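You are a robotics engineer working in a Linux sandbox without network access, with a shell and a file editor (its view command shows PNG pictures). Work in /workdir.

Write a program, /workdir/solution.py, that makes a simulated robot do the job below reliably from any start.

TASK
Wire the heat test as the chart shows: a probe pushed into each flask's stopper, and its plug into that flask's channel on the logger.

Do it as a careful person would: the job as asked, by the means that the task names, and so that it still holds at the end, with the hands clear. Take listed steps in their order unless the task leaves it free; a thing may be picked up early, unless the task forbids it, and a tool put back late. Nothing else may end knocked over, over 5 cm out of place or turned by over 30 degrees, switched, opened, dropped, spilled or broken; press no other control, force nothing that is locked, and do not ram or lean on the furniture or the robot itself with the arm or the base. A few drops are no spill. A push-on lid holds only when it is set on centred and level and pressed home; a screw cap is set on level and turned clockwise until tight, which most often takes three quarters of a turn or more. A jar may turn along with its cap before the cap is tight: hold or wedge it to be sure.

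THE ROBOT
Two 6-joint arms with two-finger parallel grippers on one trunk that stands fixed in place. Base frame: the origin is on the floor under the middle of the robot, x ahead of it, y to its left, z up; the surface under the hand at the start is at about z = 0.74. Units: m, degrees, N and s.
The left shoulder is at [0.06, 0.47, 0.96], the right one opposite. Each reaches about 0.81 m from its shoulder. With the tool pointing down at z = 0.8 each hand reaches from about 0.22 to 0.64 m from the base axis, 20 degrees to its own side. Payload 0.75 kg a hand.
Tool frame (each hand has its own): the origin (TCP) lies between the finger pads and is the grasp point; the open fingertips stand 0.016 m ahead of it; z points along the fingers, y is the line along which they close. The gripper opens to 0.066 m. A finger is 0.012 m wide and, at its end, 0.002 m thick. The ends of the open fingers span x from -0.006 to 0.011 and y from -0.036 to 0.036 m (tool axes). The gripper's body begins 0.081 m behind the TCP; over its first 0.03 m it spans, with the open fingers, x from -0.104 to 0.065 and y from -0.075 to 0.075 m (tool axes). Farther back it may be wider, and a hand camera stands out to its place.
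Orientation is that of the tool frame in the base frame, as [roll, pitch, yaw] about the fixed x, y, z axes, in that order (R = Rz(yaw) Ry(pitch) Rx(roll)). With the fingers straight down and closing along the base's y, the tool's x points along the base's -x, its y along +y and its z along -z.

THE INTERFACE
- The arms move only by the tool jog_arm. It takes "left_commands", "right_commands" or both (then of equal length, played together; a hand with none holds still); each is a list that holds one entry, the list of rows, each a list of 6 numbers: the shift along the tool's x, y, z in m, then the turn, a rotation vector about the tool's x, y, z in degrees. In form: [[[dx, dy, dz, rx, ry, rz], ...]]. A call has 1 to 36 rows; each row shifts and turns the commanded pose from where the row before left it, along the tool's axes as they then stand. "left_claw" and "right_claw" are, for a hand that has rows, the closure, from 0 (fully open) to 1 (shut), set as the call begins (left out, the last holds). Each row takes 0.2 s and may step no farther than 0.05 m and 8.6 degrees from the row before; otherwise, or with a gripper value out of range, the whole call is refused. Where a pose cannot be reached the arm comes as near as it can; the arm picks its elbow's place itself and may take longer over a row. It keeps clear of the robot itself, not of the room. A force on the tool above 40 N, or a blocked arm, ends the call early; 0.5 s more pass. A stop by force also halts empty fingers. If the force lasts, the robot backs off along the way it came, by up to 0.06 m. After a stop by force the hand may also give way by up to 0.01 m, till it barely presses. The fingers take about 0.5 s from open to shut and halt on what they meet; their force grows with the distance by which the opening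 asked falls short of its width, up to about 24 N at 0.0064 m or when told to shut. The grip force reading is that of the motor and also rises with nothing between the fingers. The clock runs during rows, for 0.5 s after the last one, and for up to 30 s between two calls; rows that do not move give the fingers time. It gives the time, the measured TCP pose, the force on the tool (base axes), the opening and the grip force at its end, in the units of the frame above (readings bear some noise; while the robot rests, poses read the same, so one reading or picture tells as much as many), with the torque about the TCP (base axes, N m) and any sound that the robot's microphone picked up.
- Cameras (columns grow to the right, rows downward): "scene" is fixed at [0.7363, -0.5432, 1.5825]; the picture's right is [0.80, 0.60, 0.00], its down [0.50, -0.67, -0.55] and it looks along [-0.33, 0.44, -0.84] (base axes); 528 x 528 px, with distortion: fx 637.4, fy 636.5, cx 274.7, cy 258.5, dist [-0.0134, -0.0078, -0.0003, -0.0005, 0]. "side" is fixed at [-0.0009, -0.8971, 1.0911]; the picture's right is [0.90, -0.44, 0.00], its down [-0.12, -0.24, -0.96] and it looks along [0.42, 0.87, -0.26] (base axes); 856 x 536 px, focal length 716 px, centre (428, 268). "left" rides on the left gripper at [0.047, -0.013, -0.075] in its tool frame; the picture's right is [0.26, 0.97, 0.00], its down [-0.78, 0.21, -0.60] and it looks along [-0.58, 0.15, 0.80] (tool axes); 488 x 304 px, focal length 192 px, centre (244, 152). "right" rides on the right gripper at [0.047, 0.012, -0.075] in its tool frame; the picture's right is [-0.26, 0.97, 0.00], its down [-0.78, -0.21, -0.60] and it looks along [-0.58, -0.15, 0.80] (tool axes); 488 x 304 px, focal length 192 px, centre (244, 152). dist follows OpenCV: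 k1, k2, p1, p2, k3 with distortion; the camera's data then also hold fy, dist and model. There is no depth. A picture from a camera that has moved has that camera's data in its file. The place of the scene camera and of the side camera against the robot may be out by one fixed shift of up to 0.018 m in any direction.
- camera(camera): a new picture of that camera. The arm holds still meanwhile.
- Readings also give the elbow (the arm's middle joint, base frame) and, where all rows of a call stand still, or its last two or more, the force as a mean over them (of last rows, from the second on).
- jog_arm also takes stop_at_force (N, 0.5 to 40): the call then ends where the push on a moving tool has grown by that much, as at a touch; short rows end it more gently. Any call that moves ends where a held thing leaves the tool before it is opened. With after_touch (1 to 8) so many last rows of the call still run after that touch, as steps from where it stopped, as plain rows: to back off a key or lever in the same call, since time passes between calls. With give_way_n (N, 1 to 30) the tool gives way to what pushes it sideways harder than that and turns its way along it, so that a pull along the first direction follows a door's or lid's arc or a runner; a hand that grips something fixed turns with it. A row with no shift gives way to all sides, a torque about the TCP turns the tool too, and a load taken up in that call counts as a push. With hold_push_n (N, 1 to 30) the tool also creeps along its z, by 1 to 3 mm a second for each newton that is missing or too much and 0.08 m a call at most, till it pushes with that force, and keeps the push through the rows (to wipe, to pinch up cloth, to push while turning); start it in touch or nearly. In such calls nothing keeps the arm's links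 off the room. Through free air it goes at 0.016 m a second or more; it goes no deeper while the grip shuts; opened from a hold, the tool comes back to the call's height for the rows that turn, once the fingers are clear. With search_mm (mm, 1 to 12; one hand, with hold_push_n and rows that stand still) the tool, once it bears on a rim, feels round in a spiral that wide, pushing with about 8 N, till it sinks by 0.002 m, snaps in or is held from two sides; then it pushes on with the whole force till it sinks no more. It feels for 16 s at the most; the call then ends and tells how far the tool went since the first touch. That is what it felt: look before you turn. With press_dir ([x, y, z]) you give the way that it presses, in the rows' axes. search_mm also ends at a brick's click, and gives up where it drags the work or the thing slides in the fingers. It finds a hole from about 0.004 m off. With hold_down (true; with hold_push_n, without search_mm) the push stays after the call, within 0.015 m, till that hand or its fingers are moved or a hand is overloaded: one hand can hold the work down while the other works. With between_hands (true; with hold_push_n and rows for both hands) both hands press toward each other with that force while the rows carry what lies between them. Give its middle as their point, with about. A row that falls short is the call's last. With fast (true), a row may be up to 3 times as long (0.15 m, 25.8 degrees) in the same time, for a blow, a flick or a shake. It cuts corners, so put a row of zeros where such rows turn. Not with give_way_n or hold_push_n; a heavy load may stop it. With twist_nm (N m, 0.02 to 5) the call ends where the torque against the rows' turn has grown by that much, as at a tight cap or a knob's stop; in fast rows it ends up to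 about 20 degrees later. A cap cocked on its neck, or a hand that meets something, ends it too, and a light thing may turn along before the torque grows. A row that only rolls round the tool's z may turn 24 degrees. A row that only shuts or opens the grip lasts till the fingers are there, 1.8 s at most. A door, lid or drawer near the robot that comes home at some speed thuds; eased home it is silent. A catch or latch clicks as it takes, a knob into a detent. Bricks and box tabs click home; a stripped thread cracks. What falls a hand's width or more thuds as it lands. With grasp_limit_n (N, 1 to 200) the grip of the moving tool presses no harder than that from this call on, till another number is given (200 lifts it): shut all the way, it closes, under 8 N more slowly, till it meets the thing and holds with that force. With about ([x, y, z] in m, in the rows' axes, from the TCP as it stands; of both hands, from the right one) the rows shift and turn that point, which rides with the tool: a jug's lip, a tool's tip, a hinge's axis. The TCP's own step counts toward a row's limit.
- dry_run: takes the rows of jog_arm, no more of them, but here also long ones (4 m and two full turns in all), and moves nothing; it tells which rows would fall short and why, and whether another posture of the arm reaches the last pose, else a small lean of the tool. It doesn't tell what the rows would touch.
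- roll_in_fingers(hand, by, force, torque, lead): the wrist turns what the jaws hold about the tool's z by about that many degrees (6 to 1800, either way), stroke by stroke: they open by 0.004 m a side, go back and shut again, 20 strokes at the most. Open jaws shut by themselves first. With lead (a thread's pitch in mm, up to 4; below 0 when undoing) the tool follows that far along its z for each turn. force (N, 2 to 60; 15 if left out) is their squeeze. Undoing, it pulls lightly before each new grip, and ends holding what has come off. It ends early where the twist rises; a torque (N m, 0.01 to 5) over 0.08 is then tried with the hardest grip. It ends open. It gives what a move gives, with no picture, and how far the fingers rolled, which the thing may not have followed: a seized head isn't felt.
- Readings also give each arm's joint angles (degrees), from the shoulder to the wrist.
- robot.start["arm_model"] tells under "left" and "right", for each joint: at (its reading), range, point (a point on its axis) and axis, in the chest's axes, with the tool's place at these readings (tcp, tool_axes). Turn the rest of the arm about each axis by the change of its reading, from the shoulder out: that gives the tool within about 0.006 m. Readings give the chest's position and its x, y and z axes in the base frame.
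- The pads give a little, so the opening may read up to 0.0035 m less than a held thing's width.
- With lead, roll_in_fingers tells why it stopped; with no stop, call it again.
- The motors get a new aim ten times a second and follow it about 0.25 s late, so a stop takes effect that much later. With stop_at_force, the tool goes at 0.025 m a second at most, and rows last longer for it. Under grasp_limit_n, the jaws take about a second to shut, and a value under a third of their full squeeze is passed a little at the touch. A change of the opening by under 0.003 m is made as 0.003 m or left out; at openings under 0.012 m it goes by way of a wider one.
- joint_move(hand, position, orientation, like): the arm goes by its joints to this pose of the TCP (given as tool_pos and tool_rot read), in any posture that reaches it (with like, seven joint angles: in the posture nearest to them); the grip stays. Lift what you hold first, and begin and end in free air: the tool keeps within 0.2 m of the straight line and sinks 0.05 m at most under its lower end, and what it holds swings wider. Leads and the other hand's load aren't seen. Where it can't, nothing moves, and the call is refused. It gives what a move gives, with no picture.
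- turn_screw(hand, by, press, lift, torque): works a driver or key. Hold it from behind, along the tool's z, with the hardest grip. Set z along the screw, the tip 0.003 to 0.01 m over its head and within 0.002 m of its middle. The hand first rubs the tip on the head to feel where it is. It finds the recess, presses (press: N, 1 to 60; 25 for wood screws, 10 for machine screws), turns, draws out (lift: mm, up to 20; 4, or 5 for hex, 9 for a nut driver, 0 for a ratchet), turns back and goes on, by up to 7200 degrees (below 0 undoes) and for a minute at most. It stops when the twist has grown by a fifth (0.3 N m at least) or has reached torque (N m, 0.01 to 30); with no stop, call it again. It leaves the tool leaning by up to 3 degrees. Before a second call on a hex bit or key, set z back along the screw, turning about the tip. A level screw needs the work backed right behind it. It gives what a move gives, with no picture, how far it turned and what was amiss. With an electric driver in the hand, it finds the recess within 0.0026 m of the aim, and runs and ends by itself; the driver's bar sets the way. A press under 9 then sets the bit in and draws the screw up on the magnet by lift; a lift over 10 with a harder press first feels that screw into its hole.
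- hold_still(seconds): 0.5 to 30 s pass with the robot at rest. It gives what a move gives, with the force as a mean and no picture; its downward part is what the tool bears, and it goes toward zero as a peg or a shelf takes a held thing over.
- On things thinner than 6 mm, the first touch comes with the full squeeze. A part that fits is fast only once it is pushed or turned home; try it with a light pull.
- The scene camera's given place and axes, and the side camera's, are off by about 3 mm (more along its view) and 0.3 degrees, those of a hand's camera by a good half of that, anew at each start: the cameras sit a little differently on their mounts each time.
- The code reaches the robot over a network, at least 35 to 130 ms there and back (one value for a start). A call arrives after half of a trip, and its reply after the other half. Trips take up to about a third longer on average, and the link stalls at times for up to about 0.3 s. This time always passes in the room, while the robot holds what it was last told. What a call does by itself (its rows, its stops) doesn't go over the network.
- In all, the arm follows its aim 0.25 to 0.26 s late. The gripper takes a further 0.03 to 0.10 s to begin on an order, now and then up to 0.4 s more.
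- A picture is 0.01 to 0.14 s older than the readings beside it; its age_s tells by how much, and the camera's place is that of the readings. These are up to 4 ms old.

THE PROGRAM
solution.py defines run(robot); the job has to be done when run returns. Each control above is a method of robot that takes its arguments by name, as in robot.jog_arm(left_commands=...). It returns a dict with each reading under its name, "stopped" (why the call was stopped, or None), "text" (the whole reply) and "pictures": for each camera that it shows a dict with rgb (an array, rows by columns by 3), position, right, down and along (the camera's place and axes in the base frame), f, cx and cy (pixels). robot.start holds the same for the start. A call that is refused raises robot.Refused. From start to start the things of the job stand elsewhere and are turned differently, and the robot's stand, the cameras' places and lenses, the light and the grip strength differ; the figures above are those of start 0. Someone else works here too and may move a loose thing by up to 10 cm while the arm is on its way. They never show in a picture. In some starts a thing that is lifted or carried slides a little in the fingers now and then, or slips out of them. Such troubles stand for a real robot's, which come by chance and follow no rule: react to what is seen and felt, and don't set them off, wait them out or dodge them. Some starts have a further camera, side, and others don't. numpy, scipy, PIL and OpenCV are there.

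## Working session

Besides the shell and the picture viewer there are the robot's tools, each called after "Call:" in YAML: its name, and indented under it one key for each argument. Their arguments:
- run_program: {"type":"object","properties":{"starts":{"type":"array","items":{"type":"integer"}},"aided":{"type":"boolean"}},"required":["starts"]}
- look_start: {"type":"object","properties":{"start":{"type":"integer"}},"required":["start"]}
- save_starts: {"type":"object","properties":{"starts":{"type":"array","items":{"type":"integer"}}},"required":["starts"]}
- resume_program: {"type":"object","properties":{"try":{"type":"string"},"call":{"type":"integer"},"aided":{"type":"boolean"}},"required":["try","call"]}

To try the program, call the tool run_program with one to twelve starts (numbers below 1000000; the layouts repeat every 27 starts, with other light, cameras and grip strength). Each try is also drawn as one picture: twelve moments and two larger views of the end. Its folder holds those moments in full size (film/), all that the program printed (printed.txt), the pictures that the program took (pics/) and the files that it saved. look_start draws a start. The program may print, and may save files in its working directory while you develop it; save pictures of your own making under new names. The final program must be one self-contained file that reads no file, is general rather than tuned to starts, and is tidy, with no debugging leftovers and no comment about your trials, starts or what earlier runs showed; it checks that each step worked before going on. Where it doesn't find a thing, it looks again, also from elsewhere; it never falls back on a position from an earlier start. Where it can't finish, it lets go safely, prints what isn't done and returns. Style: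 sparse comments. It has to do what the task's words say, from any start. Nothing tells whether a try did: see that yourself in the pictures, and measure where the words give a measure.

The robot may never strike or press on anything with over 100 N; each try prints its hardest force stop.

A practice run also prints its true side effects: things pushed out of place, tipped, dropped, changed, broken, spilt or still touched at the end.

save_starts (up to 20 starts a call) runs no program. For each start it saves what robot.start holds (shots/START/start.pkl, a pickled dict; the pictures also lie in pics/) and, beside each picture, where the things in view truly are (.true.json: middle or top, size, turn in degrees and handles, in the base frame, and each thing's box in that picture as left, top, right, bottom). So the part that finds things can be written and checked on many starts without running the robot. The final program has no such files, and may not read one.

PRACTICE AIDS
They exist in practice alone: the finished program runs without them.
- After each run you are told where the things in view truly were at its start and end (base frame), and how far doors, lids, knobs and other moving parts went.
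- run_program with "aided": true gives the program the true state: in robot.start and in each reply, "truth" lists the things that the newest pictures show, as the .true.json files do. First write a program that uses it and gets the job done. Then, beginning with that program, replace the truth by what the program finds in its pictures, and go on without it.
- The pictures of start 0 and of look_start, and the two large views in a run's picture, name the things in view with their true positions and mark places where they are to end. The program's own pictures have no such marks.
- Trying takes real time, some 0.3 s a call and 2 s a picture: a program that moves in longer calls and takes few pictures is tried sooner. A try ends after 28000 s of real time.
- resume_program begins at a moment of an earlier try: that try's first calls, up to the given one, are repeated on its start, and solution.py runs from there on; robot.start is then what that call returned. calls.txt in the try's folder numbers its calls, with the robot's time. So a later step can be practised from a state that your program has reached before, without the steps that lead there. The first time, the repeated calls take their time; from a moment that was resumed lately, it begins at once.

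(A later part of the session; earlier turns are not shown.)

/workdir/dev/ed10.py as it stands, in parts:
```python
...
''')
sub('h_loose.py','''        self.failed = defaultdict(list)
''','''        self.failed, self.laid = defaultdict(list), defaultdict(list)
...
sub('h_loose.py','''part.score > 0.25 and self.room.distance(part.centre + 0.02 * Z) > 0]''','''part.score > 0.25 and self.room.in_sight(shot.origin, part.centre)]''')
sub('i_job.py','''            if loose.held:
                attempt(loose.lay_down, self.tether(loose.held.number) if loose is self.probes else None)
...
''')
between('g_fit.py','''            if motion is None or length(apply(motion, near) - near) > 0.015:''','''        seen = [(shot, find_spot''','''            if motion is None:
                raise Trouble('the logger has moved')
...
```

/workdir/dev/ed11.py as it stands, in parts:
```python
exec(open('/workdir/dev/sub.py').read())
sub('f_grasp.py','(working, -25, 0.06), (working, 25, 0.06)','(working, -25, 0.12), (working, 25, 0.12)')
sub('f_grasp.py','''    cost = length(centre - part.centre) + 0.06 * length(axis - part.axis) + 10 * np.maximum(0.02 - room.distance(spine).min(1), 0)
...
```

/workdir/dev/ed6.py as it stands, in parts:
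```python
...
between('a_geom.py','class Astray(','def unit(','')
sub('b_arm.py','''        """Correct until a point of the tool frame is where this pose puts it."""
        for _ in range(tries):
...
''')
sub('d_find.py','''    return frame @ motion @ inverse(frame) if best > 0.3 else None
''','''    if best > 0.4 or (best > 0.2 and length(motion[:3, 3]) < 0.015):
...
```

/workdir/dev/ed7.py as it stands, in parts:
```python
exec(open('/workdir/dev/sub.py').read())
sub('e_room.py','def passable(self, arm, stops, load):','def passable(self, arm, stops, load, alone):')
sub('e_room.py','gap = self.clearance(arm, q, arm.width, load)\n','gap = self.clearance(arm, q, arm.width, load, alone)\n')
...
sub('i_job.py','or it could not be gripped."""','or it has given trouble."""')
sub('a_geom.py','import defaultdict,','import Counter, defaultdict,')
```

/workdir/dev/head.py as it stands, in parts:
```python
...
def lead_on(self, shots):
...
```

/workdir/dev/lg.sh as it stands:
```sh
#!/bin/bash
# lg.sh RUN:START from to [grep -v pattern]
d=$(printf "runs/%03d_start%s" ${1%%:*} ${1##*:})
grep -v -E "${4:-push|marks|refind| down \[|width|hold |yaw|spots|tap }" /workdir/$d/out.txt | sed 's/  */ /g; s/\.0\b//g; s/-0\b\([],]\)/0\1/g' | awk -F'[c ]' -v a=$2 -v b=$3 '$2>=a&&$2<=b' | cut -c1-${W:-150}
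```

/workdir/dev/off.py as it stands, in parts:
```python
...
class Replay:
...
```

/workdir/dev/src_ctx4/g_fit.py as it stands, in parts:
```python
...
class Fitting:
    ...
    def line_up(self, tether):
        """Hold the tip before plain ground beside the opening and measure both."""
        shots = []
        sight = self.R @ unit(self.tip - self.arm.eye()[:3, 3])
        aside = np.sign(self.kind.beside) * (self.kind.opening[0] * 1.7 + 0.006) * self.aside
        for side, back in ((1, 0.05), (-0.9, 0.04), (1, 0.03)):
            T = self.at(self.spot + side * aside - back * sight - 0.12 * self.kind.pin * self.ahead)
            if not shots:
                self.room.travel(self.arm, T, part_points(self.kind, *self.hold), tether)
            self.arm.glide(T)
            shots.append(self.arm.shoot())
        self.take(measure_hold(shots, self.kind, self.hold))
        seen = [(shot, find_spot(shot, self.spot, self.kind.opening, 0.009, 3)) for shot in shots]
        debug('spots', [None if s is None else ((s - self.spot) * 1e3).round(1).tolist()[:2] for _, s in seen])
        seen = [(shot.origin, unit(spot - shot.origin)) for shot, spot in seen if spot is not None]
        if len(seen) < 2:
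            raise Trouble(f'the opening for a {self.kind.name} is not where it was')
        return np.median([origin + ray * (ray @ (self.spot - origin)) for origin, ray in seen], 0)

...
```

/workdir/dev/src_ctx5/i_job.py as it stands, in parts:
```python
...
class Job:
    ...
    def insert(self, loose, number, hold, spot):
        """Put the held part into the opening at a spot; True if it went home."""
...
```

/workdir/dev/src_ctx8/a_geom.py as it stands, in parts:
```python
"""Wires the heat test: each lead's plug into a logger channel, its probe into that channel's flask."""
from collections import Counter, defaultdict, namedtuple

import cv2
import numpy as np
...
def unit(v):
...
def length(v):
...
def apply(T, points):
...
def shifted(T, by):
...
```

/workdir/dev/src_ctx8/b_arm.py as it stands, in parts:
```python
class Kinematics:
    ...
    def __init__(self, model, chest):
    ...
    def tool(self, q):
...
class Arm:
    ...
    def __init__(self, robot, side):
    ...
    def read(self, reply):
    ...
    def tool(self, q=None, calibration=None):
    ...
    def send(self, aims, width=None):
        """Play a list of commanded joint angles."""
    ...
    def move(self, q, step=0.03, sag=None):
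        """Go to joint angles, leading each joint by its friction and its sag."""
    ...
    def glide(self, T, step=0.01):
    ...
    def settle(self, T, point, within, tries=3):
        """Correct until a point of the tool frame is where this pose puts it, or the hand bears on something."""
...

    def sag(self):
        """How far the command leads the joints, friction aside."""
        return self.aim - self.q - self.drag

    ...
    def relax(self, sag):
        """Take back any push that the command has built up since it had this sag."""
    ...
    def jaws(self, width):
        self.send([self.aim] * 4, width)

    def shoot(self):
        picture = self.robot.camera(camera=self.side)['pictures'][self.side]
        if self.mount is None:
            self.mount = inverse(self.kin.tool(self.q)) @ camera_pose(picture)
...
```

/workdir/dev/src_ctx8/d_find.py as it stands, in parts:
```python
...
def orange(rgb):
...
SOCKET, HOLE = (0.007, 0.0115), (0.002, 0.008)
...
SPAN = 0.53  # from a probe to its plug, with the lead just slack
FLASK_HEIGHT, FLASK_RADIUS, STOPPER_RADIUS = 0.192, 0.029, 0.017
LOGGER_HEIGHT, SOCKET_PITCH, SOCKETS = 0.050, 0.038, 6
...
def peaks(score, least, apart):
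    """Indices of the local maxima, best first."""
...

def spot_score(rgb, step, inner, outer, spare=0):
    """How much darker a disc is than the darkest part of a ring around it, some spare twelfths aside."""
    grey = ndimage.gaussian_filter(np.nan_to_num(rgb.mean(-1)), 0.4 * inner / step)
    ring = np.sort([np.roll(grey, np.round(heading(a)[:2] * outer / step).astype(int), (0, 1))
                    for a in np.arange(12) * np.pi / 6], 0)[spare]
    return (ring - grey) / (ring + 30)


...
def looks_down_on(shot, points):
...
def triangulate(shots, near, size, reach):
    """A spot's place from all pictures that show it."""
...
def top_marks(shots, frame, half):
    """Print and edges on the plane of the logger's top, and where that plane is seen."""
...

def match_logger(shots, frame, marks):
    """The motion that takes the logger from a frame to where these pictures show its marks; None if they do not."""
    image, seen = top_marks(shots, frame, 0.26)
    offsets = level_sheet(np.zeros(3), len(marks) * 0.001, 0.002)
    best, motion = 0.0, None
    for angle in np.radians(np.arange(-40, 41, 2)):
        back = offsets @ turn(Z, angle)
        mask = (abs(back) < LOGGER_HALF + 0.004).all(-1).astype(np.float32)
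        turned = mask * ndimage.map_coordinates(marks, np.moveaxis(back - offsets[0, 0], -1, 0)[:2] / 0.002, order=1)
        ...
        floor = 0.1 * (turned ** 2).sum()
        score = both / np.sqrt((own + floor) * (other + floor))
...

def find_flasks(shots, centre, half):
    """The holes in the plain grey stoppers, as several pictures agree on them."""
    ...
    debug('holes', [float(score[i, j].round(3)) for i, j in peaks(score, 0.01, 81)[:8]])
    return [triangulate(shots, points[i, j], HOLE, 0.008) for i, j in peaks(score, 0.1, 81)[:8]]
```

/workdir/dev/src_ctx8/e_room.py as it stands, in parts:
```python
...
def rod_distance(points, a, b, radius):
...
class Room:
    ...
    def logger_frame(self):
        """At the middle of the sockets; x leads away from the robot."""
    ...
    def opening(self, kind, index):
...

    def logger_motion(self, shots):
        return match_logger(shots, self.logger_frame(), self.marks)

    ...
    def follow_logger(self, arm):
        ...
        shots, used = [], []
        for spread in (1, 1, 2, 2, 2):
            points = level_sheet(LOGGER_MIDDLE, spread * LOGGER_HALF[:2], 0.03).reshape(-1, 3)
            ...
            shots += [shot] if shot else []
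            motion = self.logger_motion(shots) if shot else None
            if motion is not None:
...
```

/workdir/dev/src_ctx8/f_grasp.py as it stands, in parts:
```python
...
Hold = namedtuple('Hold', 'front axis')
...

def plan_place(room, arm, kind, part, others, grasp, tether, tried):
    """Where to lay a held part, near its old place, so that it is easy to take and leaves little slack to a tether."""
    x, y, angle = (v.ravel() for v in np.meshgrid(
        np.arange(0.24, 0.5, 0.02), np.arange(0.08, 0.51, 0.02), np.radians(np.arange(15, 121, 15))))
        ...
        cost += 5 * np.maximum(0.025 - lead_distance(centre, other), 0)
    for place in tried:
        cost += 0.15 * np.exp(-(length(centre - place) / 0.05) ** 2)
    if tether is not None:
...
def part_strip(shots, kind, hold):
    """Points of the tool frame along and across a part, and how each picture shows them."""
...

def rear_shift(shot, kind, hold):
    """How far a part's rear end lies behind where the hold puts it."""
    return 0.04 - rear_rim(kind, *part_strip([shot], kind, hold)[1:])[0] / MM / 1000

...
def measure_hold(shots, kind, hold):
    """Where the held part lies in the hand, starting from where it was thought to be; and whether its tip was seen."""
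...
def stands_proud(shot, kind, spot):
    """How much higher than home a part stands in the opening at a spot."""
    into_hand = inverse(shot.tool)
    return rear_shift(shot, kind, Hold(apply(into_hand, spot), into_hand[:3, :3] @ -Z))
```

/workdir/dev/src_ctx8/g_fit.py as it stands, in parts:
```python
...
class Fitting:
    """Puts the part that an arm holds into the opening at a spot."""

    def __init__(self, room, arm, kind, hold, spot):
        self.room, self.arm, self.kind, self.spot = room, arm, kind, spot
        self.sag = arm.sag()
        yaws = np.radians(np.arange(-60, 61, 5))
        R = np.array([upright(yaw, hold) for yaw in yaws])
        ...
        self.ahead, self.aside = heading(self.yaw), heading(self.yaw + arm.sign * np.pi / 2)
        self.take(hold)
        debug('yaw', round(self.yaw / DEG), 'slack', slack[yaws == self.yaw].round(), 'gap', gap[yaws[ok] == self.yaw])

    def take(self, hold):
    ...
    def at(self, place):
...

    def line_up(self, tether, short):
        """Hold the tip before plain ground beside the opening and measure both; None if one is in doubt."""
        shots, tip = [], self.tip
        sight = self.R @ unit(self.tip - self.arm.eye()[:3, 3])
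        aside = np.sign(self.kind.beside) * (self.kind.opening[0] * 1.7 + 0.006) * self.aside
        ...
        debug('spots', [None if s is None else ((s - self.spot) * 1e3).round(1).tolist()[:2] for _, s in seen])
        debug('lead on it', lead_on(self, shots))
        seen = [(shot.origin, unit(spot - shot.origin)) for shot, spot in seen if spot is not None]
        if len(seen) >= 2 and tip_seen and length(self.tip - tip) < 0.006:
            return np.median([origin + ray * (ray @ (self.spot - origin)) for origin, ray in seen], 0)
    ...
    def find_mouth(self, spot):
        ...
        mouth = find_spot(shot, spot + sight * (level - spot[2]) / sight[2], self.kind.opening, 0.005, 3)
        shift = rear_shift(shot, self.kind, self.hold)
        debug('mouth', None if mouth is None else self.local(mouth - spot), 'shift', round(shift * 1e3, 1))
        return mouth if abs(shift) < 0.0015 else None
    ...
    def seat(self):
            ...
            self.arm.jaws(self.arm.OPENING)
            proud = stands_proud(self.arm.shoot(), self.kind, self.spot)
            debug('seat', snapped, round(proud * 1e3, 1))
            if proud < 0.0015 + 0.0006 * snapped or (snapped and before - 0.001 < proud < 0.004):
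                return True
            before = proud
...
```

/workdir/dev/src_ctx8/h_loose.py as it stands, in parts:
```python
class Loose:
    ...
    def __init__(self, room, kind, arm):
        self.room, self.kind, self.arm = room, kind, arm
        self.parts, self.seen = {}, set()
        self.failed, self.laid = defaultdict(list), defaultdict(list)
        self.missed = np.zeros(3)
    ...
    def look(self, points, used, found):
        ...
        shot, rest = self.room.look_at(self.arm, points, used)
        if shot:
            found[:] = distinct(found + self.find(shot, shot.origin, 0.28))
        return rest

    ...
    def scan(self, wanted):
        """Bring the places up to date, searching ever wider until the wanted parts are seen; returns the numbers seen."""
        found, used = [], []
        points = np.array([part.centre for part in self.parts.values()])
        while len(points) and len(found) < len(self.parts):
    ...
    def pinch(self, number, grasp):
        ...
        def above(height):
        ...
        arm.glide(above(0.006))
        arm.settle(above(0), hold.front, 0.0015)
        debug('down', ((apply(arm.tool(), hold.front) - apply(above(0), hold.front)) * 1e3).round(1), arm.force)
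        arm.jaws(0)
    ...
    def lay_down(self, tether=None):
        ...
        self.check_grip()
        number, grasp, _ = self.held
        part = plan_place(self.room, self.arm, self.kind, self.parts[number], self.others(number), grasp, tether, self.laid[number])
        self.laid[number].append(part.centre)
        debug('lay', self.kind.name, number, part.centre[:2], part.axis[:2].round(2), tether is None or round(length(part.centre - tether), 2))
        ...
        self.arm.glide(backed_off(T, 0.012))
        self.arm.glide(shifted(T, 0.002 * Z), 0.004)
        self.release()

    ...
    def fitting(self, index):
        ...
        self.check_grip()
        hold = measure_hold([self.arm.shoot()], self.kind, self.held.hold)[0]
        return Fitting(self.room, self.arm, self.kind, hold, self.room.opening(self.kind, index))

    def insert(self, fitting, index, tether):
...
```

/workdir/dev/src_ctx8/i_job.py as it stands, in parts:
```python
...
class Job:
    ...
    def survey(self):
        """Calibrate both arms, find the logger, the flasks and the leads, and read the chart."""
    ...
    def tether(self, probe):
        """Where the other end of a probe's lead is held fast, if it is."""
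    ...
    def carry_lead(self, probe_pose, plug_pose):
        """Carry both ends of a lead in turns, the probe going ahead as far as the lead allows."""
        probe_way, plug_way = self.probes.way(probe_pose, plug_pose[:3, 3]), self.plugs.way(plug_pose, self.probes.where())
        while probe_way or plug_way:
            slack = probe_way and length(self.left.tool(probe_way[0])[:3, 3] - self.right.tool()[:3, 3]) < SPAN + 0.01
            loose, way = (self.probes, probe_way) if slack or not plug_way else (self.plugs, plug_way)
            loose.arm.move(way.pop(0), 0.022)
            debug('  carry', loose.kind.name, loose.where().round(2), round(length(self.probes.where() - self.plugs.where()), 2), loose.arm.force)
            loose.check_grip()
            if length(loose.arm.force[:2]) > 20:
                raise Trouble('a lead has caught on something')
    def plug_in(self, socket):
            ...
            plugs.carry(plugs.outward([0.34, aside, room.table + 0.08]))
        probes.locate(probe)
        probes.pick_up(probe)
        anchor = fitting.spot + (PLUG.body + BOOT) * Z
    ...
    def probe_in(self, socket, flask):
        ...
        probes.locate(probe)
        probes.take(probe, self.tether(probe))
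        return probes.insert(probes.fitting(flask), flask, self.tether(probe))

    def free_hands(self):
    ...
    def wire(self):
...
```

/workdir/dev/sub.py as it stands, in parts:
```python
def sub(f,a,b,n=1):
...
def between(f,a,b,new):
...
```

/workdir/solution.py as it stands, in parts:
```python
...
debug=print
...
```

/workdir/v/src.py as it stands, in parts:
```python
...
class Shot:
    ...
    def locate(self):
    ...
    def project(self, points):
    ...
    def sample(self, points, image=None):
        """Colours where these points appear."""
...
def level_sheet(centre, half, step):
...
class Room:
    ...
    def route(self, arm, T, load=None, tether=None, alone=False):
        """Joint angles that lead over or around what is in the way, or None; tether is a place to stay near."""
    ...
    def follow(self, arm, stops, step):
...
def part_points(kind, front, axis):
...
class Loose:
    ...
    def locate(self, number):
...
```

```bash
cd /workdir && cat > dev/ed12.py <<'EOF'
exec(open('/workdir/dev/sub.py').read())
# E
sub('b_arm.py','''    def sag(self):
''','''    def land(self, T, point):
        """Come down to a pose in short steps, or rest lightly on what the hand meets before it."""
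        sag = self.sag()
        for _ in range(7):
            gap = apply(self.tool(), point) - apply(T, point)
            if length(gap) < 0.0015:
                break
            self.glide(shifted(T, max(gap[2] - 0.0025, 0) * Z), 0.004)
            if self.force[2] > 9:
                self.relax(sag)
                break

    def sag(self):
''')
sub('b_arm.py','''        self.send([self.aim] * 4, width)
''','''        try:
            self.send([self.aim] * 4, width)
        except Trouble:  # fingers that scrape along something may set off a stop
            self.send([self.aim] * 4, width)
''')
sub('h_loose.py','''        arm.settle(above(0), hold.front, 0.0015)
''','''        arm.land(above(0), hold.front)
''')
sub('h_loose.py','''        self.arm.glide(shifted(T, 0.002 * Z), 0.004)
''','''        self.arm.land(shifted(T, 0.001 * Z), hold.front)
''')
sub('h_loose.py','''        number, grasp, _ = self.held
        part = plan_place(self.room, self.arm, self.kind, self.parts[number], self.others(number), grasp, tether, self.laid[number])
''','''        number, grasp, hold = self.held
        part = plan_place(self, number, grasp, tether)
''')
# A
sub('f_grasp.py','''def rear_shift(shot, kind, hold):''','''def rear_shift(shots, kind, hold):''')
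sub('f_grasp.py','''part_strip([shot], kind, hold)[1:]''','''part_strip(shots, kind, hold)[1:]''')
sub('f_grasp.py','''    return rear_shift(shot, kind, Hold(''','''    return rear_shift([shot], kind, Hold(''')
sub('g_fit.py','''        shift = rear_shift(shot, self.kind, self.hold)
''','''        shift = rear_shift([shot], self.kind, self.hold) - self.rear
''')
# F
sub('g_fit.py','''    def __init__(self, room, arm, kind, hold, spot):
        self.room, self.arm, self.kind, self.spot = room, arm, kind, spot
        self.sag = arm.sag()
''','''    def __init__(self, room, arm, kind, spot, hold, tip_seen):
        self.room, self.arm, self.kind, self.spot = room, arm, kind, spot
        self.sag, self.tip_seen, self.rear = arm.sag(), tip_seen, 0
''')
sub('g_fit.py','''        self.take(hold)
        debug('tip at', shots[0].project(apply(shots[0].tool, self.tip)).round())
''','''        moved = length(hold.front + self.kind.pin * hold.axis - self.tip)
        debug('tip moved', round(moved * 1e3, 1), tip_seen, self.tip_seen)
        if tip_seen or moved > 0.003 or not self.tip_seen:
            self.take(hold)
            self.tip_seen = tip_seen
        self.rear = rear_shift(shots, self.kind, self.hold)
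''')
sub('g_fit.py','''        shots, tip = [], self.tip
''','''        shots = []
''')
sub('g_fit.py','''        if len(seen) >= 2 and tip_seen and length(self.tip - tip) < 0.006:''','''        if len(seen) >= 2 and self.tip_seen and moved < 0.006:''')
sub('g_fit.py','''        debug('lead on it', lead_on(self, shots))
''','')
sub('h_loose.py','''        hold = measure_hold([self.arm.shoot()], self.kind, self.held.hold)[0]
        return Fitting(self.room, self.arm, self.kind, hold, self.room.opening(self.kind, index))
''','''        seen = measure_hold([self.arm.shoot()], self.kind, self.held.hold)
        return Fitting(self.room, self.arm, self.kind, self.room.opening(self.kind, index), *seen)
''')
# I
sub('g_fit.py','''            proud = stands_proud(self.arm.shoot(), self.kind, self.spot)
''','''            proud = stands_proud(self.arm.shoot(), self.kind, self.spot)
            if proud is None:
                return snapped
''')
# B
between('i_job.py','''        while probe_way or plug_way:''','''            loose.arm.move(way.pop(0)''','''        while probe_way or plug_way:
            if probe_way and plug_way:
                ahead = apart(probe_way[0], self.right.q) < max(SPAN + 0.01, apart(self.left.q, plug_way[0]))
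            else:
                ahead = bool(probe_way)
            loose, way = (self.probes, probe_way) if ahead else (self.plugs, plug_way)
''')
sub('i_job.py','''        probe_way, plug_way = self.probes.way(''','''        def apart(left, right):
            return length((self.left.tool(left) - self.right.tool(right))[:3, 3])

        probe_way, plug_way = self.probes.way(''')
# H
sub('d_find.py','''    return [triangulate(shots, points[i, j], HOLE, 0.008) for i, j in peaks(score, 0.1, 81)[:8]]
''','''    spots = np.array([points[i, j] for i, j in peaks(score, 0.06, 41)[:12]])
    return [triangulate(shots, spot, HOLE, 0.008) for spot in longest_row(spots, FLASK_PITCH)]
''')
sub('d_find.py','''def find_flasks(''','''def longest_row(spots, pitch):
    """The most spots that stand in a straight line, one pitch apart."""
    rows = [[]]
    for a, b in combinations(spots, 2):
        gaps, row = KDTree(spots).query(a + np.outer(np.arange(round(length(b - a) / pitch) + 1), pitch * unit(b - a)))
        rows += [spots[row]] * bool(gaps.max() < 0.009)
    return max(rows, key=len)


def find_flasks(''')
sub('d_find.py','''FLASK_HEIGHT, FLASK_RADIUS, STOPPER_RADIUS = 0.192, 0.029, 0.017''','''FLASK_HEIGHT, FLASK_PITCH, FLASK_RADIUS, STOPPER_RADIUS = 0.192, 0.066, 0.029, 0.017''')
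sub('a_geom.py','''from collections import Counter, defaultdict, namedtuple
''','''from collections import Counter, defaultdict, namedtuple
from itertools import combinations
''')
# C
sub('d_find.py','''def spot_score(''','''def find_leads(shots, table):
    """Points of the table top on which a picture shows a lead."""
    points = level_sheet(np.array([0.38, 0, table + 0.002]), (0.2, 0.62), 0.003)
    return points[np.any([looks_down_on(shot, points) & (orange(shot.sample(points)) > 0.8) for shot in shots], 0)]


def spot_score(''')
sub('f_grasp.py','''def plan_place(room, arm, kind, part, others, grasp, tether, tried):
    """Where to lay a held part, near its old place, so that it is easy to take and leaves little slack to a tether."""
''','''def plan_place(loose, number, grasp, tether):
    """Where to lay a held part, near its old place, so that it is easy to take and leaves little slack to a tether."""
    room, arm, kind, part, others = loose.room, loose.arm, loose.kind, loose.parts[number], loose.others(number)
''')
sub('f_grasp.py','''    for place in tried:
''','''    leads = find_leads(loose.shots, room.table)
    leads = leads[rod_distance(leads, part.centre + 0.03 * part.axis, part.centre - 0.08 * part.axis, 0.015) > 0]
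    if len(leads):
        cost += 5 * np.maximum(0.02 - KDTree(leads).query(spine[:, 1:4])[0].min(1), 0)
    for place in loose.laid[number]:
''')
sub('h_loose.py','''        self.parts, self.seen = {}, set()
''','''        self.parts, self.seen, self.shots = {}, set(), []
''')
sub('h_loose.py','''        if shot:
            found[:]''','''        if shot:
            self.shots.append(shot)
            found[:]''')
sub('h_loose.py','''        found, used = [], []
        points =''','''        found, used, self.shots = [], [], []
        points =''')
# D
sub('d_find.py','''def match_logger(shots, frame, marks):''','''def match_logger(shots, frame, marks, wide):''')
sub('d_find.py','''top_marks(shots, frame, 0.26)''','''top_marks(shots, frame, 0.4 if wide else 0.26)''')
sub('d_find.py','''np.radians(np.arange(-40, 41, 2)):
        back''','''np.radians(np.arange(-100, 101, 2) if wide else np.arange(-40, 41, 2)):
        back''')
sub('e_room.py','''    def logger_motion(self, shots):
        return match_logger(shots, self.logger_frame(), self.marks)''','''    def logger_motion(self, shots, wide=False):
        return match_logger(shots, self.logger_frame(), self.marks, wide)''')
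sub('e_room.py','''for spread in (1, 1, 2, 2, 2):''','''for spread in (1, 1, 2, 2, 3, 3):''')
sub('e_room.py','''self.logger_motion(shots) if shot''','''self.logger_motion(shots, spread > 1) if shot''')
EOF
python3 dev/ed12.py && grep -n "stands_proud\|rear_rim" src/*.py
```

```text
src/f_grasp.py:136:def rear_rim(kind, rgb, tone, step):
src/f_grasp.py:152:    return 0.04 - rear_rim(kind, *part_strip(shots, kind, hold)[1:])[0] / MM / 1000
src/f_grasp.py:172:    row, lane = rear_rim(kind, rgb, tone, step)
src/f_grasp.py:213:def stands_proud(shot, kind, spot):
src/g_fit.py:182:            proud = stands_proud(self.arm.shoot(), self.kind, self.spot)
```

```bash
cd /workdir && cat > dev/ed13.py <<'EOF'
exec(open('/workdir/dev/sub.py').read())
sub('g_fit.py','''            proud = stands_proud(self.arm.shoot(), self.kind, self.spot)
            if proud is None:
                return snapped
''','''            try:
                proud = stands_proud(self.arm.shoot(), self.kind, self.spot)
            except Trouble:
                if snapped:
                    return True
                raise
''')
sub('g_fit.py','''    def line_up(self''','''    def swing_in(self, tether):
        """Come to the opening from the side of the lead's other end, so that the lead trails clear of the pin."""
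        load = part_points(self.kind, *self.hold)
        for before in (0.1, 0.07):
            T = self.at(self.spot + 0.05 * Z - before * self.ahead - 0.07 * self.aside)
            stops = self.room.route(self.arm, T, load, tether)
            if stops:
                return self.room.follow(self.arm, stops, 0.022)

    def line_up(self''')
sub('i_job.py','''        probes.take(probe, self.tether(probe))
        return probes.insert(probes.fitting(flask), flask, self.tether(probe))
''','''        probes.take(probe, tether)
        fitting = probes.fitting(flask)
        fitting.swing_in(tether)
        return probes.insert(fitting, flask, tether)
''')
sub('i_job.py','''        probes.locate(probe)
        probes.take(probe, tether)''','''        tether = self.tether(probe)
        probes.locate(probe)
        probes.take(probe, tether)''')
sub('i_job.py','''        def apart(left, right):''','''
        def apart(left, right):''')
EOF
python3 dev/ed13.py && sed -i '/^def lead_on/,$d' dev/head.py && python3 build.py dev && cat > dev/t40.py <<'EOF'
exec(open('/workdir/dev/off.py').read())
for d in sys.argv[1:]:
    r=Replay(d); job=Job(r); t=time.time()
    try:
        job.survey(); print(d,'holes',len(job.room.holes),np.round(length(np.diff(job.room.holes,axis=0)),4),round(time.time()-t))
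        job.wire()
    except End as e: print('end',e)
EOF
OMP_NUM_THREADS=1 python3 dev/t40.py 32:52 32:44 2>&1 | grep -v '^ *\[' | cut -c1-200 | head -60
```

```text
calibration 6643 2985 0.17498274047352524 
socket row 0.49498624
holes [0.178, 0.168, 0.166, 0.145, 0.107, 0.102, 0.089, 0.073]
chart [0.98 0.97 0.97 0.96 0.98] 0.21 0.34
table 0.7384250281485276 wiring [[0, 1, 2, 3, 5], [3, 1, 4, 0, 2]] [[[0.301, 0.343], [0.26, 0.453], [0.344, 0.417], [0.482, 0.48], [0.473, 0.343]], [[0.338, -0.231], [0.257, -0.28], [0.422, -0.305], [
32:52 holes 5 [0.0661 0.0662 0.0657 0.0659] 42
end (57, 'jog_arm')
calibration 5294 2535 0.17425901222959939 
socket row 0.4962458
holes [0.171, 0.17, 0.164, 0.163, 0.156, 0.076, 0.066, 0.063]
chart [0.97 0.99 0.98 0.98 0.99] 0.16 0.36
table 0.7413616362145747 wiring [[0, 1, 2, 3, 5], [3, 1, 4, 0, 2]] [[[0.262, 0.252], [0.314, 0.305], [0.351, 0.251], [0.471, 0.245], [0.394, 0.306]], [[0.4, -0.315], [0.32, -0.316], [0.288, -0.392], [
32:44 holes 5 [0.0656 0.0659 0.0661 0.0661] 39
scan probe 1 looks; {0: [1.0, -0.0], 1: [0.0, 1.0], 2: [0.0, -0.0], 3: [0.0, -1.0], 4: [0.0, 0.0]} 5
logger 0.83 [2. 0.] 0
scan plug 1 looks; {0: [-0.0, 1.0], 1: [-0.0, 1.0], 2: [0.0, -1.0], 3: [0.0, -1.0], 4: [-0.0, -1.0]} 5
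plans 3 5
== grasp plug 4 [ 0.4143 -0.399 ] [-0.1 -1. ] [43.  0.  0.]
refind (array([0.4, 0.7, 0. ]), np.float64(0.1), np.float64(2.1))
refind (array([-0.1,  0.1,  0. ]), np.float64(0.1), np.float64(2.6))
down [ 0.9 -0.2 -0.8] [-4.  -2.1  2.5]
width 0.0129
scan probe 1 looks; {0: [-0.0, 0.0], 1: [-0.0, 0.0], 2: [-0.0, 0.0], 3: [-1.0, -24.0], 4: [-0.0, -0.0]} 5
partner {4: 3}
pin 0.2 1.7 2.98
marks [[-29.25, 1.0], [3.0, 1.0], [13.75, 0.25]] 10.4
hold [ 0.2  0.5 -0.1] [-0.4 -0.6] 0.7 0.7 True
yaw 5 slack [25.] gap [0.0139]
scan probe 1 looks; {0: [-0.0, 0.0], 1: [-0.0, 0.0], 2: [-0.0, 0.0], 3: [-0.0, -0.0], 4: [0.0, 0.0]} 5
== grasp probe 3 [0.4703 0.2199] [0.08 1.  ] [43. 21. -6.]
refind (array([-0.3, -1.5,  0. ]), np.float64(0.0), np.float64(2.4))
refind (array([-0. ,  0.1,  0. ]), np.float64(0.0), np.float64(3.0))
down [ 0.3 -0.   0.1] [ 4.4 -5.  -3.1]
width 0.0129
hold out [0.37 0.43 1.  ] 0.03
  carry plug [ 0.44 -0.37  0.82] 0.6 [-0.7  0.6 -3. ]
  carry plug [ 0.46 -0.33  0.83] 0.55 [ 0.1 -0.1 -2.5]
  carry plug [ 0.48 -0.27  0.85] 0.51 [ 0.7 -0.2 -3.4]
  carry probe [0.46 0.24 0.82] 0.52 [ 4.4 -3.8 -4.2]
  carry probe [0.45 0.27 0.87] 0.54 [ 3.4 -4.1 -3.4]
  carry plug [ 0.49 -0.22  0.87] 0.49 [ 0.8  1.2 -3.1]
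  carry probe [0.43 0.29 0.92] 0.52 [ 4.5 -4.2 -2.2]
  carry plug [ 0.49 -0.16  0.89] 0.46 [ 0.  -0.3 -2. ]
  carry probe [0.41 0.32 0.96] 0.5 [ 5.  -4.4 -1.5]
  carry probe [0.39 0.35 1.  ] 0.54 [ 4.8 -4.5 -0.1]
  carry plug [ 0.48 -0.11  0.92] 0.48 [ 0.9  0.8 -3.1]
  carry probe [0.36 0.38 1.04] 0.52 [ 3.6 -3.8 -0.4]
  carry probe [0.36 0.41 1.02] 0.54 [ 3.1 -2.6  0.4]
  carry plug [ 0.46 -0.05  0.95] 0.48 [ 0.3 -0.1 -3. ]
  carry probe [0.37 0.43 1.  ] 0.5 [ 4.1 -3.8 -0.4]
pin 0.0 0.0 2.98
marks [[-29.75, 0.75], [2.0, 0.75], [14.25, -0.5]] 16.6
hold [ 0.1  0.2 -0.4] [ 2.4 -1.1] 1.7 0.6 True
tip moved 0.8 True True
logger 0.69 [-2.  0.] 0
spots [[-1.7, -0.6], [-1.8, 0.2], [-2.3, -0.4]]
tap [ 1.1 -0.9 -1.1] [-4.1 -3.3  8. ]
mouth [ 1.9  0.7 -1.1] shift 0.0
tap [-0.8 -1.6 -2.4] [-4.1 -3.4  4. ]
  aim [-0.8  0.7  0. ] at [-1.6 -0.9 -2.4]
```

Call:
run_program:
  starts: [54,55,56,57,58,60,61,62]

```text
start 54: the program ran to its end; ended at 1176 s after 998 calls; force stops 0; side effects: none; picture: runs/033_start54/film.png
truly, at the start (base frame, m): probe lead middle [0.274, -0.087, 0.743]; temperature probe middle [0.261, 0.257, 0.747], turned 2.0 degrees; logger plug middle [0.281, -0.41, 0.747], turned -178.0 degrees; probe lead middle [0.319, -0.058, 0.743]; temperature probe middle [0.317, 0.274, 0.747], turned 0.0 degrees; logger plug middle [0.317, -0.369, 0.747], turned 180.0 degrees; probe lead middle [0.358, -0.058, 0.743]; temperature probe middle [0.357, 0.286, 0.747], turned 0.0 degrees; logger plug middle [0.357, -0.381, 0.747], turned 180.0 degrees; probe lead middle [0.399, -0.058, 0.743]; temperature probe middle [0.397, 0.274, 0.747], turned 0.0 degrees; logger plug middle [0.397, -0.369, 0.747], turned 180.0 degrees; probe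 lead middle [0.431, -0.156, 0.743]; temperature probe middle [0.46, 0.187, 0.747], turned -5.0 degrees; logger plug middle [0.396, -0.477, 0.747], turned 174.0 degrees; test flask middle [0.545, 0.052, 0.839], turned -90.0 degrees
truly, at the end (base frame, m): probe lead middle [0.513, -0.068, 0.874]; temperature probe middle [0.545, 0.118, 0.931], turned 72.0 degrees; logger plug middle [0.502, -0.29, 0.804], turned 151.0 degrees; probe lead middle [0.528, -0.054, 0.879]; temperature probe middle [0.545, -0.014, 0.931], turned 43.0 degrees; logger plug middle [0.506, -0.214, 0.804], turned 159.0 degrees; probe lead middle [0.519, 0.055, 0.873]; temperature probe middle [0.545, 0.25, 0.931], turned 68.0 degrees; logger plug middle [0.508, -0.176, 0.804], turned 165.0 degrees; probe lead middle [0.529, 0.016, 0.86]; temperature probe middle [0.545, 0.052, 0.931], turned 65.0 degrees; logger plug middle [0.51, -0.139, 0.804], turned 165.0 degrees; probe lead middle [0.533, 0.079, 0.843]; temperature probe middle [0.545, 0.184, 0.931], turned 24.0 degrees; logger plug middle [0.512, -0.101, 0.804], turned 161.0 degrees; flask cup middle [0.39, 0.485, 0.76], turned -90.0 degrees
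[c998 p155] All leads are wired as the chart shows.

start 55: the program ran to its end; ended at 1374 s after 1089 calls; force stops 0; side effects: none; picture: runs/033_start55/film.png
truly, at the start (base frame, m): probe lead middle [0.282, 0.016, 0.743]; temperature probe middle [0.278, 0.36, 0.747], turned 0.0 degrees; logger plug middle [0.281, -0.307, 0.747], turned -180.0 degrees; probe lead middle [0.319, 0.042, 0.743]; temperature probe middle [0.317, 0.374, 0.747], turned 0.0 degrees; logger plug middle [0.317, -0.269, 0.747], turned 180.0 degrees; probe lead middle [0.357, 0.042, 0.743]; temperature probe middle [0.357, 0.386, 0.747], turned 0.0 degrees; logger plug middle [0.357, -0.281, 0.747], turned 180.0 degrees; probe lead middle [0.359, -0.084, 0.743]; temperature probe middle [0.387, 0.247, 0.747], turned -5.0 degrees; logger plug middle [0.33, -0.393, 0.747], turned 173.0 degrees; probe lead middle [0.462, 0.087, 0.743]; temperature probe middle [0.485, 0.431, 0.747], turned -4.0 degrees; logger plug middle [0.435, -0.234, 0.747], turned 176.0 degrees; test flask middle [0.545, 0.152, 0.839], turned -90.0 degrees
truly, at the end (base frame, m): probe lead middle [0.526, 0.012, 0.873]; temperature probe middle [0.545, 0.218, 0.931], turned 23.0 degrees; logger plug middle [0.504, -0.229, 0.804], turned 151.0 degrees; probe lead middle [0.51, 0.03, 0.877]; temperature probe middle [0.545, 0.087, 0.934], turned 112.0 degrees; logger plug middle [0.501, -0.153, 0.804], turned 159.0 degrees; probe lead middle [0.511, 0.133, 0.884]; temperature probe middle [0.545, 0.35, 0.931], turned 36.0 degrees; logger plug middle [0.499, -0.115, 0.804], turned 165.0 degrees; probe lead middle [0.509, 0.081, 0.848]; temperature probe middle [0.545, 0.152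, 0.931], turned 21.0 degrees; logger plug middle [0.498, -0.077, 0.804], turned 164.0 degrees; probe lead middle [0.511, 0.144, 0.867]; temperature probe middle [0.545, 0.284, 0.931], turned -151.0 degrees; logger plug middle [0.497, -0.039, 0.804], turned -169.0 degrees; test flask middle [0.545, 0.35, 0.839], turned -90.0 degrees
[c873 p158] Trying again with the probe for socket 6: a probe has slipped out.
[c1089 p187] All leads are wired as the chart shows.

start 56: the program ran to its end; ended at 1672 s after 1143 calls; force stops 0; side effects: none; picture: runs/033_start56/film.png
truly, at the start (base frame, m): probe lead middle [0.274, 0.052, 0.743]; temperature probe middle [0.269, 0.396, 0.747], turned 0.0 degrees; logger plug middle [0.274, -0.271, 0.747], turned -180.0 degrees; probe lead middle [0.316, 0.108, 0.743]; temperature probe middle [0.309, 0.44, 0.748], turned 1.0 degrees; logger plug middle [0.342, -0.201, 0.748], turned -161.0 degrees; probe lead middle [0.33, -0.046, 0.742]; temperature probe middle [0.356, 0.297, 0.748], turned -4.0 degrees; logger plug middle [0.308, -0.368, 0.748], turned 176.0 degrees; probe lead middle [0.392, 0.071, 0.743]; temperature probe middle [0.4, 0.403, 0.747], turned -2.0 degrees; logger plug middle [0.381, -0.24, 0.747], turned 178.0 degrees; probe lead middle [0.496, 0.03, 0.742]; temperature probe middle [0.477, 0.374, 0.747], turned 3.0 degrees; logger plug middle [0.508, -0.293, 0.748], turned 177.0 degrees; test flask middle [0.545, 0.152, 0.839], turned -90.0 degrees
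truly, at the end (base frame, m): probe lead middle [0.525, 0.019, 0.896]; temperature probe middle [0.545, 0.218, 0.931], turned 102.0 degrees; logger plug middle [0.528, -0.21, 0.804], turned 153.0 degrees; probe lead middle [0.532, 0.139, 0.906]; temperature probe middle [0.545, 0.349, 0.931], turned 79.0 degrees; logger plug middle [0.52, -0.096, 0.804], turned 167.0 degrees; probe lead middle [0.539, 0.037, 0.867]; temperature probe middle [0.545, 0.086, 0.931], turned 66.0 degrees; logger plug middle [0.522, -0.134, 0.804], turned 178.0 degrees; probe lead middle [0.533, 0.107, 0.861]; temperature probe middle [0.545, 0.152, 0.931], turned 67.0 degrees; logger plug middle [0.517, -0.058, 0.804], turned 169.0 degrees; probe lead middle [0.529, 0.169, 0.842]; temperature probe middle [0.545, 0.284, 0.931], turned 31.0 degrees; logger plug middle [0.515, -0.02, 0.804], turned 178.0 degrees; test flask middle [0.545, 0.349, 0.839], turned -90.0 degrees
[c552 p157] Trying again with the plug for socket 4: a probe is not where it was.
[c874 p219] Trying again with the probe for socket 2: the fingers did not close on a probe alone.
[c1143 p255] All leads are wired as the chart shows.

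start 57: the program ran to its end; ended at 2154 s after 1247 calls; force stops 0; side effects: none; picture: runs/033_start57/film.png
truly, at the start (base frame, m): probe lead middle [0.263, 0.106, 0.743]; temperature probe middle [0.261, 0.45, 0.747], turned 0.0 degrees; logger plug middle [0.259, -0.217, 0.747], turned 180.0 degrees; probe lead middle [0.405, 0.017, 0.743]; temperature probe middle [0.468, 0.343, 0.747], turned -11.0 degrees; logger plug middle [0.345, -0.288, 0.747], turned 169.0 degrees; probe lead middle [0.342, 0.17, 0.743]; temperature probe middle [0.327, 0.514, 0.747], turned 2.0 degrees; logger plug middle [0.354, -0.153, 0.747], turned -178.0 degrees; probe lead middle [0.39, 0.131, 0.743]; temperature probe middle [0.377, 0.463, 0.747], turned 2.0 degrees; logger plug middle [0.399, -0.18, 0.747], turned -178.0 degrees; probe lead middle [0.44, 0.125, 0.743]; temperature probe middle [0.43, 0.468, 0.747], turned 1.0 degrees; logger plug middle [0.443, -0.198, 0.747], turned -179.0 degrees; test flask middle [0.545, 0.318, 0.839], turned -90.0 degrees
truly, at the end (base frame, m): probe lead middle [0.518, 0.123, 0.865]; temperature probe middle [0.545, 0.318, 0.931], turned 77.0 degrees; logger plug middle [0.509, -0.122, 0.804], turned 159.0 degrees; probe lead middle [0.521, 0.231, 0.901]; temperature probe middle [0.545, 0.449, 0.931], turned 80.0 degrees; logger plug middle [0.504, -0.008, 0.804], turned 175.0 degrees; probe lead middle [0.496, 0.117, 0.842]; temperature probe middle [0.545, 0.186, 0.931], turned 67.0 degrees; logger plug middle [0.506, -0.046, 0.804], turned 170.0 degrees; probe lead middle [0.517, 0.199, 0.852]; temperature probe middle [0.545, 0.251, 0.931], turned 28.0 degrees; logger plug middle [0.502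, 0.03, 0.804], turned -177.0 degrees; probe lead middle [0.484, 0.262, 0.781]; temperature probe middle [0.602, 0.291, 0.759], turned 102.0 degrees; logger plug middle [0.5, 0.068, 0.804], turned -173.0 degrees; test flask middle [0.545, 0.449, 0.839], turned -89.0 degrees
[c845 p159] Trying again with the probe for socket 1: a probe was not found.
[c894 p180] Trying again with the probe for socket 1: a probe was not found.
[c943 p201] Trying again with the probe for socket 1: a probe was not found.
[c988 p220] Trying again with the probe for socket 1: a probe was not found.
[c1033 p240] Trying again with the probe for socket 1: a probe was not found.
[c1083 p259] Trying again with the probe for socket 1: a probe was not found.
[c1130 p278] Trying again with the probe for socket 1: a probe was not found.
[c1177 p297] Trying again with the probe for socket 1: a probe was not found.
[c1247 p308] Not done: the probe for socket 1.

start 58: the program ran to its end; ended at 1407 s after 1054 calls; force stops 0; side effects: none; picture: runs/033_start58/film.png
truly, at the start (base frame, m): probe lead middle [0.264, 0.053, 0.743]; temperature probe middle [0.253, 0.397, 0.747], turned 1.0 degrees; logger plug middle [0.27, -0.27, 0.747], turned -179.0 degrees; probe lead middle [0.317, 0.132, 0.743]; temperature probe middle [0.311, 0.464, 0.747], turned 1.0 degrees; logger plug middle [0.32, -0.179, 0.747], turned -179.0 degrees; probe lead middle [0.36, 0.146, 0.743]; temperature probe middle [0.361, 0.49, 0.747], turned 0.0 degrees; logger plug middle [0.356, -0.177, 0.747], turned 180.0 degrees; probe lead middle [0.379, -0.017, 0.743]; temperature probe middle [0.399, 0.315, 0.747], turned -4.0 degrees; logger plug middle [0.357, -0.327, 0.747], turned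 176.0 degrees; probe lead middle [0.456, 0.069, 0.743]; temperature probe middle [0.46, 0.413, 0.747], turned -1.0 degrees; logger plug middle [0.446, -0.254, 0.747], turned 179.0 degrees; temperature logger middle [0.532, -0.062, 0.765], turned -85.0 degrees
truly, at the end (base frame, m): probe lead middle [0.503, 0.115, 0.873]; temperature probe middle [0.545, 0.268, 0.934], turned 122.0 degrees; logger plug middle [0.492, -0.137, 0.804], turned 155.0 degrees; probe lead middle [0.494, 0.094, 0.853]; temperature probe middle [0.545, 0.136, 0.931], turned 87.0 degrees; logger plug middle [0.492, -0.061, 0.804], turned 158.0 degrees; probe lead middle [0.497, 0.201, 0.865]; temperature probe middle [0.545, 0.4, 0.931], turned 40.0 degrees; logger plug middle [0.493, -0.023, 0.804], turned 170.0 degrees; probe lead middle [0.508, 0.17, 0.843]; temperature probe middle [0.545, 0.202, 0.931], turned 58.0 degrees; logger plug middle [0.493, 0.015, 0.804], turned 170.0 degrees; probe lead middle [0.517, 0.225, 0.858]; temperature probe middle [0.546, 0.334, 0.931], turned -8.0 degrees; logger plug middle [0.493, 0.053, 0.805], turned 178.0 degrees; test flask middle [0.545, 0.4, 0.839], turned -90.0 degrees
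[c724 p127] Trying again with the probe for socket 6: a probe has slipped out.
[c732 p129] Trying again with the probe for socket 6: a probe is not where it was.
[c755 p133] Trying again with the probe for socket 6: the left arm was stopped (stopped in row 4 (left hand): the held thing left 
[c755 p133] Going on although a probe has slipped out.
[c885 p152] Trying again with the probe for socket 1: a probe is not where it was.
[c895 p155] Trying again with the probe for socket 1: a probe is not where it was.
[c1054 p176] All leads are wired as the chart shows.

start 60: the program ran to its end; ended at 1164 s after 934 calls; force stops 0; side effects: none; picture: runs/033_start60/film.png
truly, at the start (base frame, m): probe lead middle [0.271, 0.053, 0.743]; temperature probe middle [0.272, 0.397, 0.747], turned -1.0 degrees; logger plug middle [0.265, -0.27, 0.747], turned 179.0 degrees; probe lead middle [0.307, 0.104, 0.743]; temperature probe middle [0.31, 0.436, 0.747], turned -1.0 degrees; logger plug middle [0.302, -0.207, 0.747], turned 179.0 degrees; probe lead middle [0.358, 0.092, 0.743]; temperature probe middle [0.357, 0.436, 0.747], turned 0.0 degrees; logger plug middle [0.357, -0.231, 0.747], turned 180.0 degrees; probe lead middle [0.399, 0.092, 0.743]; temperature probe middle [0.397, 0.424, 0.747], turned 0.0 degrees; logger plug middle [0.397, -0.219, 0.747], turned 180.0 degrees; probe lead middle [0.436, -0.008, 0.743]; temperature probe middle [0.471, 0.334, 0.747], turned -6.0 degrees; logger plug middle [0.397, -0.329, 0.747], turned 174.0 degrees; test flask middle [0.545, 0.268, 0.839], turned -90.0 degrees
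truly, at the end (base frame, m): probe lead middle [0.51, 0.075, 0.877]; temperature probe middle [0.545, 0.268, 0.931], turned 71.0 degrees; logger plug middle [0.51, -0.152, 0.804], turned 160.0 degrees; probe lead middle [0.507, 0.084, 0.862]; temperature probe middle [0.545, 0.136, 0.931], turned 80.0 degrees; logger plug middle [0.506, -0.076, 0.804], turned 169.0 degrees; probe lead middle [0.517, 0.2, 0.876]; temperature probe middle [0.545, 0.4, 0.931], turned 86.0 degrees; logger plug middle [0.504, -0.038, 0.804], turned 168.0 degrees; probe lead middle [0.521, 0.165, 0.861]; temperature probe middle [0.546, 0.202, 0.931], turned 23.0 degrees; logger plug middle [0.502, 0.0, 0.805], turned -169.0 degrees; probe lead middle [0.526, 0.222, 0.84]; temperature probe middle [0.545, 0.334, 0.931], turned 36.0 degrees; logger plug middle [0.5, 0.038, 0.804], turned -177.0 degrees; test flask middle [0.545, 0.4, 0.839], turned -90.0 degrees
[c934 p151] All leads are wired as the chart shows.

start 61: the program ran to its end; ended at 2072 s after 1191 calls; force stops 0; side effects: none; picture: runs/033_start61/film.png
truly, at the start (base frame, m): probe lead middle [0.224, 0.056, 0.743]; temperature probe middle [0.225, 0.4, 0.747], turned -1.0 degrees; logger plug middle [0.218, -0.267, 0.747], turned 179.0 degrees; probe lead middle [0.263, 0.138, 0.743]; temperature probe middle [0.263, 0.47, 0.747], turned 0.0 degrees; logger plug middle [0.261, -0.173, 0.747], turned 180.0 degrees; probe lead middle [0.319, 0.112, 0.743]; temperature probe middle [0.309, 0.455, 0.747], turned 0.0 degrees; logger plug middle [0.319, -0.209, 0.747], turned -7.0 degrees; probe lead middle [0.33, -0.023, 0.743]; temperature probe middle [0.356, 0.306, 0.747], turned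 -7.0 degrees; logger plug middle [0.285, -0.328, 0.747], turned 170.0 degrees; probe lead middle [0.361, 0.085, 0.743]; temperature probe middle [0.369, 0.429, 0.747], turned -2.0 degrees; logger plug middle [0.346, -0.238, 0.747], turned 178.0 degrees; test flask middle [0.495, 0.268, 0.839], turned -90.0 degrees
truly, at the end (base frame, m): probe lead middle [0.469, 0.109, 0.874]; temperature probe middle [0.495, 0.136, 0.935], turned 22.0 degrees; logger plug middle [0.472, -0.066, 0.804], turned -163.0 degrees; probe lead middle [0.425, 0.13, 0.787]; logger plug middle [0.47, -0.028, 0.804], turned 169.0 degrees; probe lead middle [0.405, 0.133, 0.755]; temperature probe middle [0.443, 0.222, 0.747], turned -5.0 degrees; logger plug middle [0.423, 0.063, 0.748], turned -22.0 degrees; probe lead middle [0.454, 0.16, 0.839]; temperature probe middle [0.495, 0.202, 0.931], turned 16.0 degrees; logger plug middle [0.468, 0.01, 0.804], turned 176.0 degrees; probe lead middle [0.478, 0.232, 0.84]; temperature probe middle [0.495, 0.334, 0.931], turned 32.0 degrees; logger plug middle [0.467, 0.048, 0.804], turned 179.0 degrees; test flask middle [0.495, 0.4, 0.839], turned -90.0 degrees; test flask middle [0.495, 0.334, 0.839], turned -90.0 degrees
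[c521 p110] Trying again with the plug for socket 6: a plug lies where it cannot be gripped.
[c527 p113] Trying again with the plug for socket 6: a plug lies where it cannot be gripped.
[c533 p116] Trying again with the plug for socket 6: a plug lies where it cannot be gripped.
[c539 p119] Trying again with the plug for socket 6: a plug lies where it cannot be gripped.
[c545 p122] Trying again with the plug for socket 6: a plug lies where it cannot be gripped.
[c551 p125] Trying again with the plug for socket 6: a plug lies where it cannot be gripped.
[c557 p128] Trying again with the plug for socket 6: a plug lies where it cannot be gripped.
[c563 p131] Trying again with the plug for socket

start 62: the program ran to its end; ended at 1178 s after 948 calls; force stops 0; side effects: none; picture: runs/033_start62/film.png
truly, at the start (base frame, m): probe lead middle [0.27, -0.042, 0.743]; temperature probe middle [0.278, 0.302, 0.747], turned -2.0 degrees; logger plug middle [0.257, -0.365, 0.747], turned 178.0 degrees; probe lead middle [0.325, -0.144, 0.743]; temperature probe middle [0.32, 0.188, 0.747], turned 1.0 degrees; logger plug middle [0.328, -0.455, 0.747], turned -179.0 degrees; probe lead middle [0.35, -0.041, 0.743]; temperature probe middle [0.338, 0.303, 0.747], turned 2.0 degrees; logger plug middle [0.359, -0.364, 0.747], turned -178.0 degrees; probe lead middle [0.399, -0.058, 0.743]; temperature probe middle [0.397, 0.274, 0.747], turned 0.0 degrees; logger plug middle [0.397, -0.369, 0.747], turned 180.0 degrees; probe lead middle [0.46, -0.019, 0.743]; temperature probe middle [0.472, 0.325, 0.747], turned -3.0 degrees; logger plug middle [0.442, -0.341, 0.747], turned 177.0 degrees; test flask middle [0.545, 0.052, 0.839], turned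 -90.0 degrees
truly, at the end (base frame, m): probe lead middle [0.524, -0.084, 0.884]; temperature probe middle [0.545, 0.118, 0.931], turned 67.0 degrees; logger plug middle [0.525, -0.319, 0.804], turned 139.0 degrees; probe lead middle [0.517, -0.092, 0.846]; temperature probe middle [0.544, -0.014, 0.932], turned 42.0 degrees; logger plug middle [0.527, -0.243, 0.804], turned -141.0 degrees; probe lead middle [0.529, 0.037, 0.9]; temperature probe middle [0.545, 0.25, 0.931], turned 115.0 degrees; logger plug middle [0.528, -0.205, 0.804], turned 161.0 degrees; probe lead middle [0.53, 0.004, 0.867]; temperature probe middle [0.545, 0.052, 0.931], turned 24.0 degrees; logger plug middle [0.528, -0.167, 0.804], turned 161.0 degrees; probe lead middle [0.539, 0.079, 0.853]; temperature probe middle [0.545, 0.184, 0.931], turned 162.0 degrees; logger plug middle [0.53, -0.129, 0.805], turned 159.0 degrees; flask cup middle [0.39, 0.485, 0.76], turned -90.0 degrees
[c948 p152] All leads are wired as the chart shows.
```

```bash
cd /workdir; X='push|chamfer|tap|aim|marks|pin |hold \[|refind|down \[|width|spots|mouth|carry|yaw|hold out|tip moved|logger'; dev/lg.sh 33:57 540 850 "$X"
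```

```text
[c567 p106] seat True 1.8
[c567 p106] lay probe 0 [0.38 0.34] [0. 1.] 0.49
[c578 p107] scan probe 1 looks; {0: [-1, 4], 1: [-1, -1], 2: [0, 6], 3: [-1, -1], 4: [-1, -1]} 5
[c578 p107] plans 4 6
[c578 p107] == grasp probe 3 [0.3139 0.4259] [0.19 0.98] [43. 0. 0.]
[c639 p115] seat True 0.3
[c643 p116] scan probe 1 looks; {0: [14, 7], 1: [1, 1], 2: [1, 1], 4: [1, 0]} 4
[c643 p116] plans 9 6
[c643 p116] == grasp probe 1 [0.3793 0.5057] [0.08 1. ] [40. 0. 0.]
[c705 p124] seat True 0.5
[c711 p127] scan probe 3 looks; {0: [14, 12], 2: [3, 15], 4: None} 2
[c711 p127] plans None 9
[c711 p127] == grasp probe 0 [0.4065 0.3626] [-0.79 0.61] [0. 0. 0.]
[c721 p129] lay probe 0 [0.32 0.36] [0. 1.] 0.53
[c735 p132] scan probe 3 looks; {0: [-5, 9], 2: [-1, 0], 4: None} 2
[c735 p132] == grasp probe 0 [0.3149 0.3693] [-0.48 0.88] [43. 0. 0.]
[c795 p140] seat True 0
[c845 p159] scan probe 19 looks; {2: [-3, 1], 4: None} 1
[c845 p159] Trying again with the probe for socket 1: a probe was not found.
```

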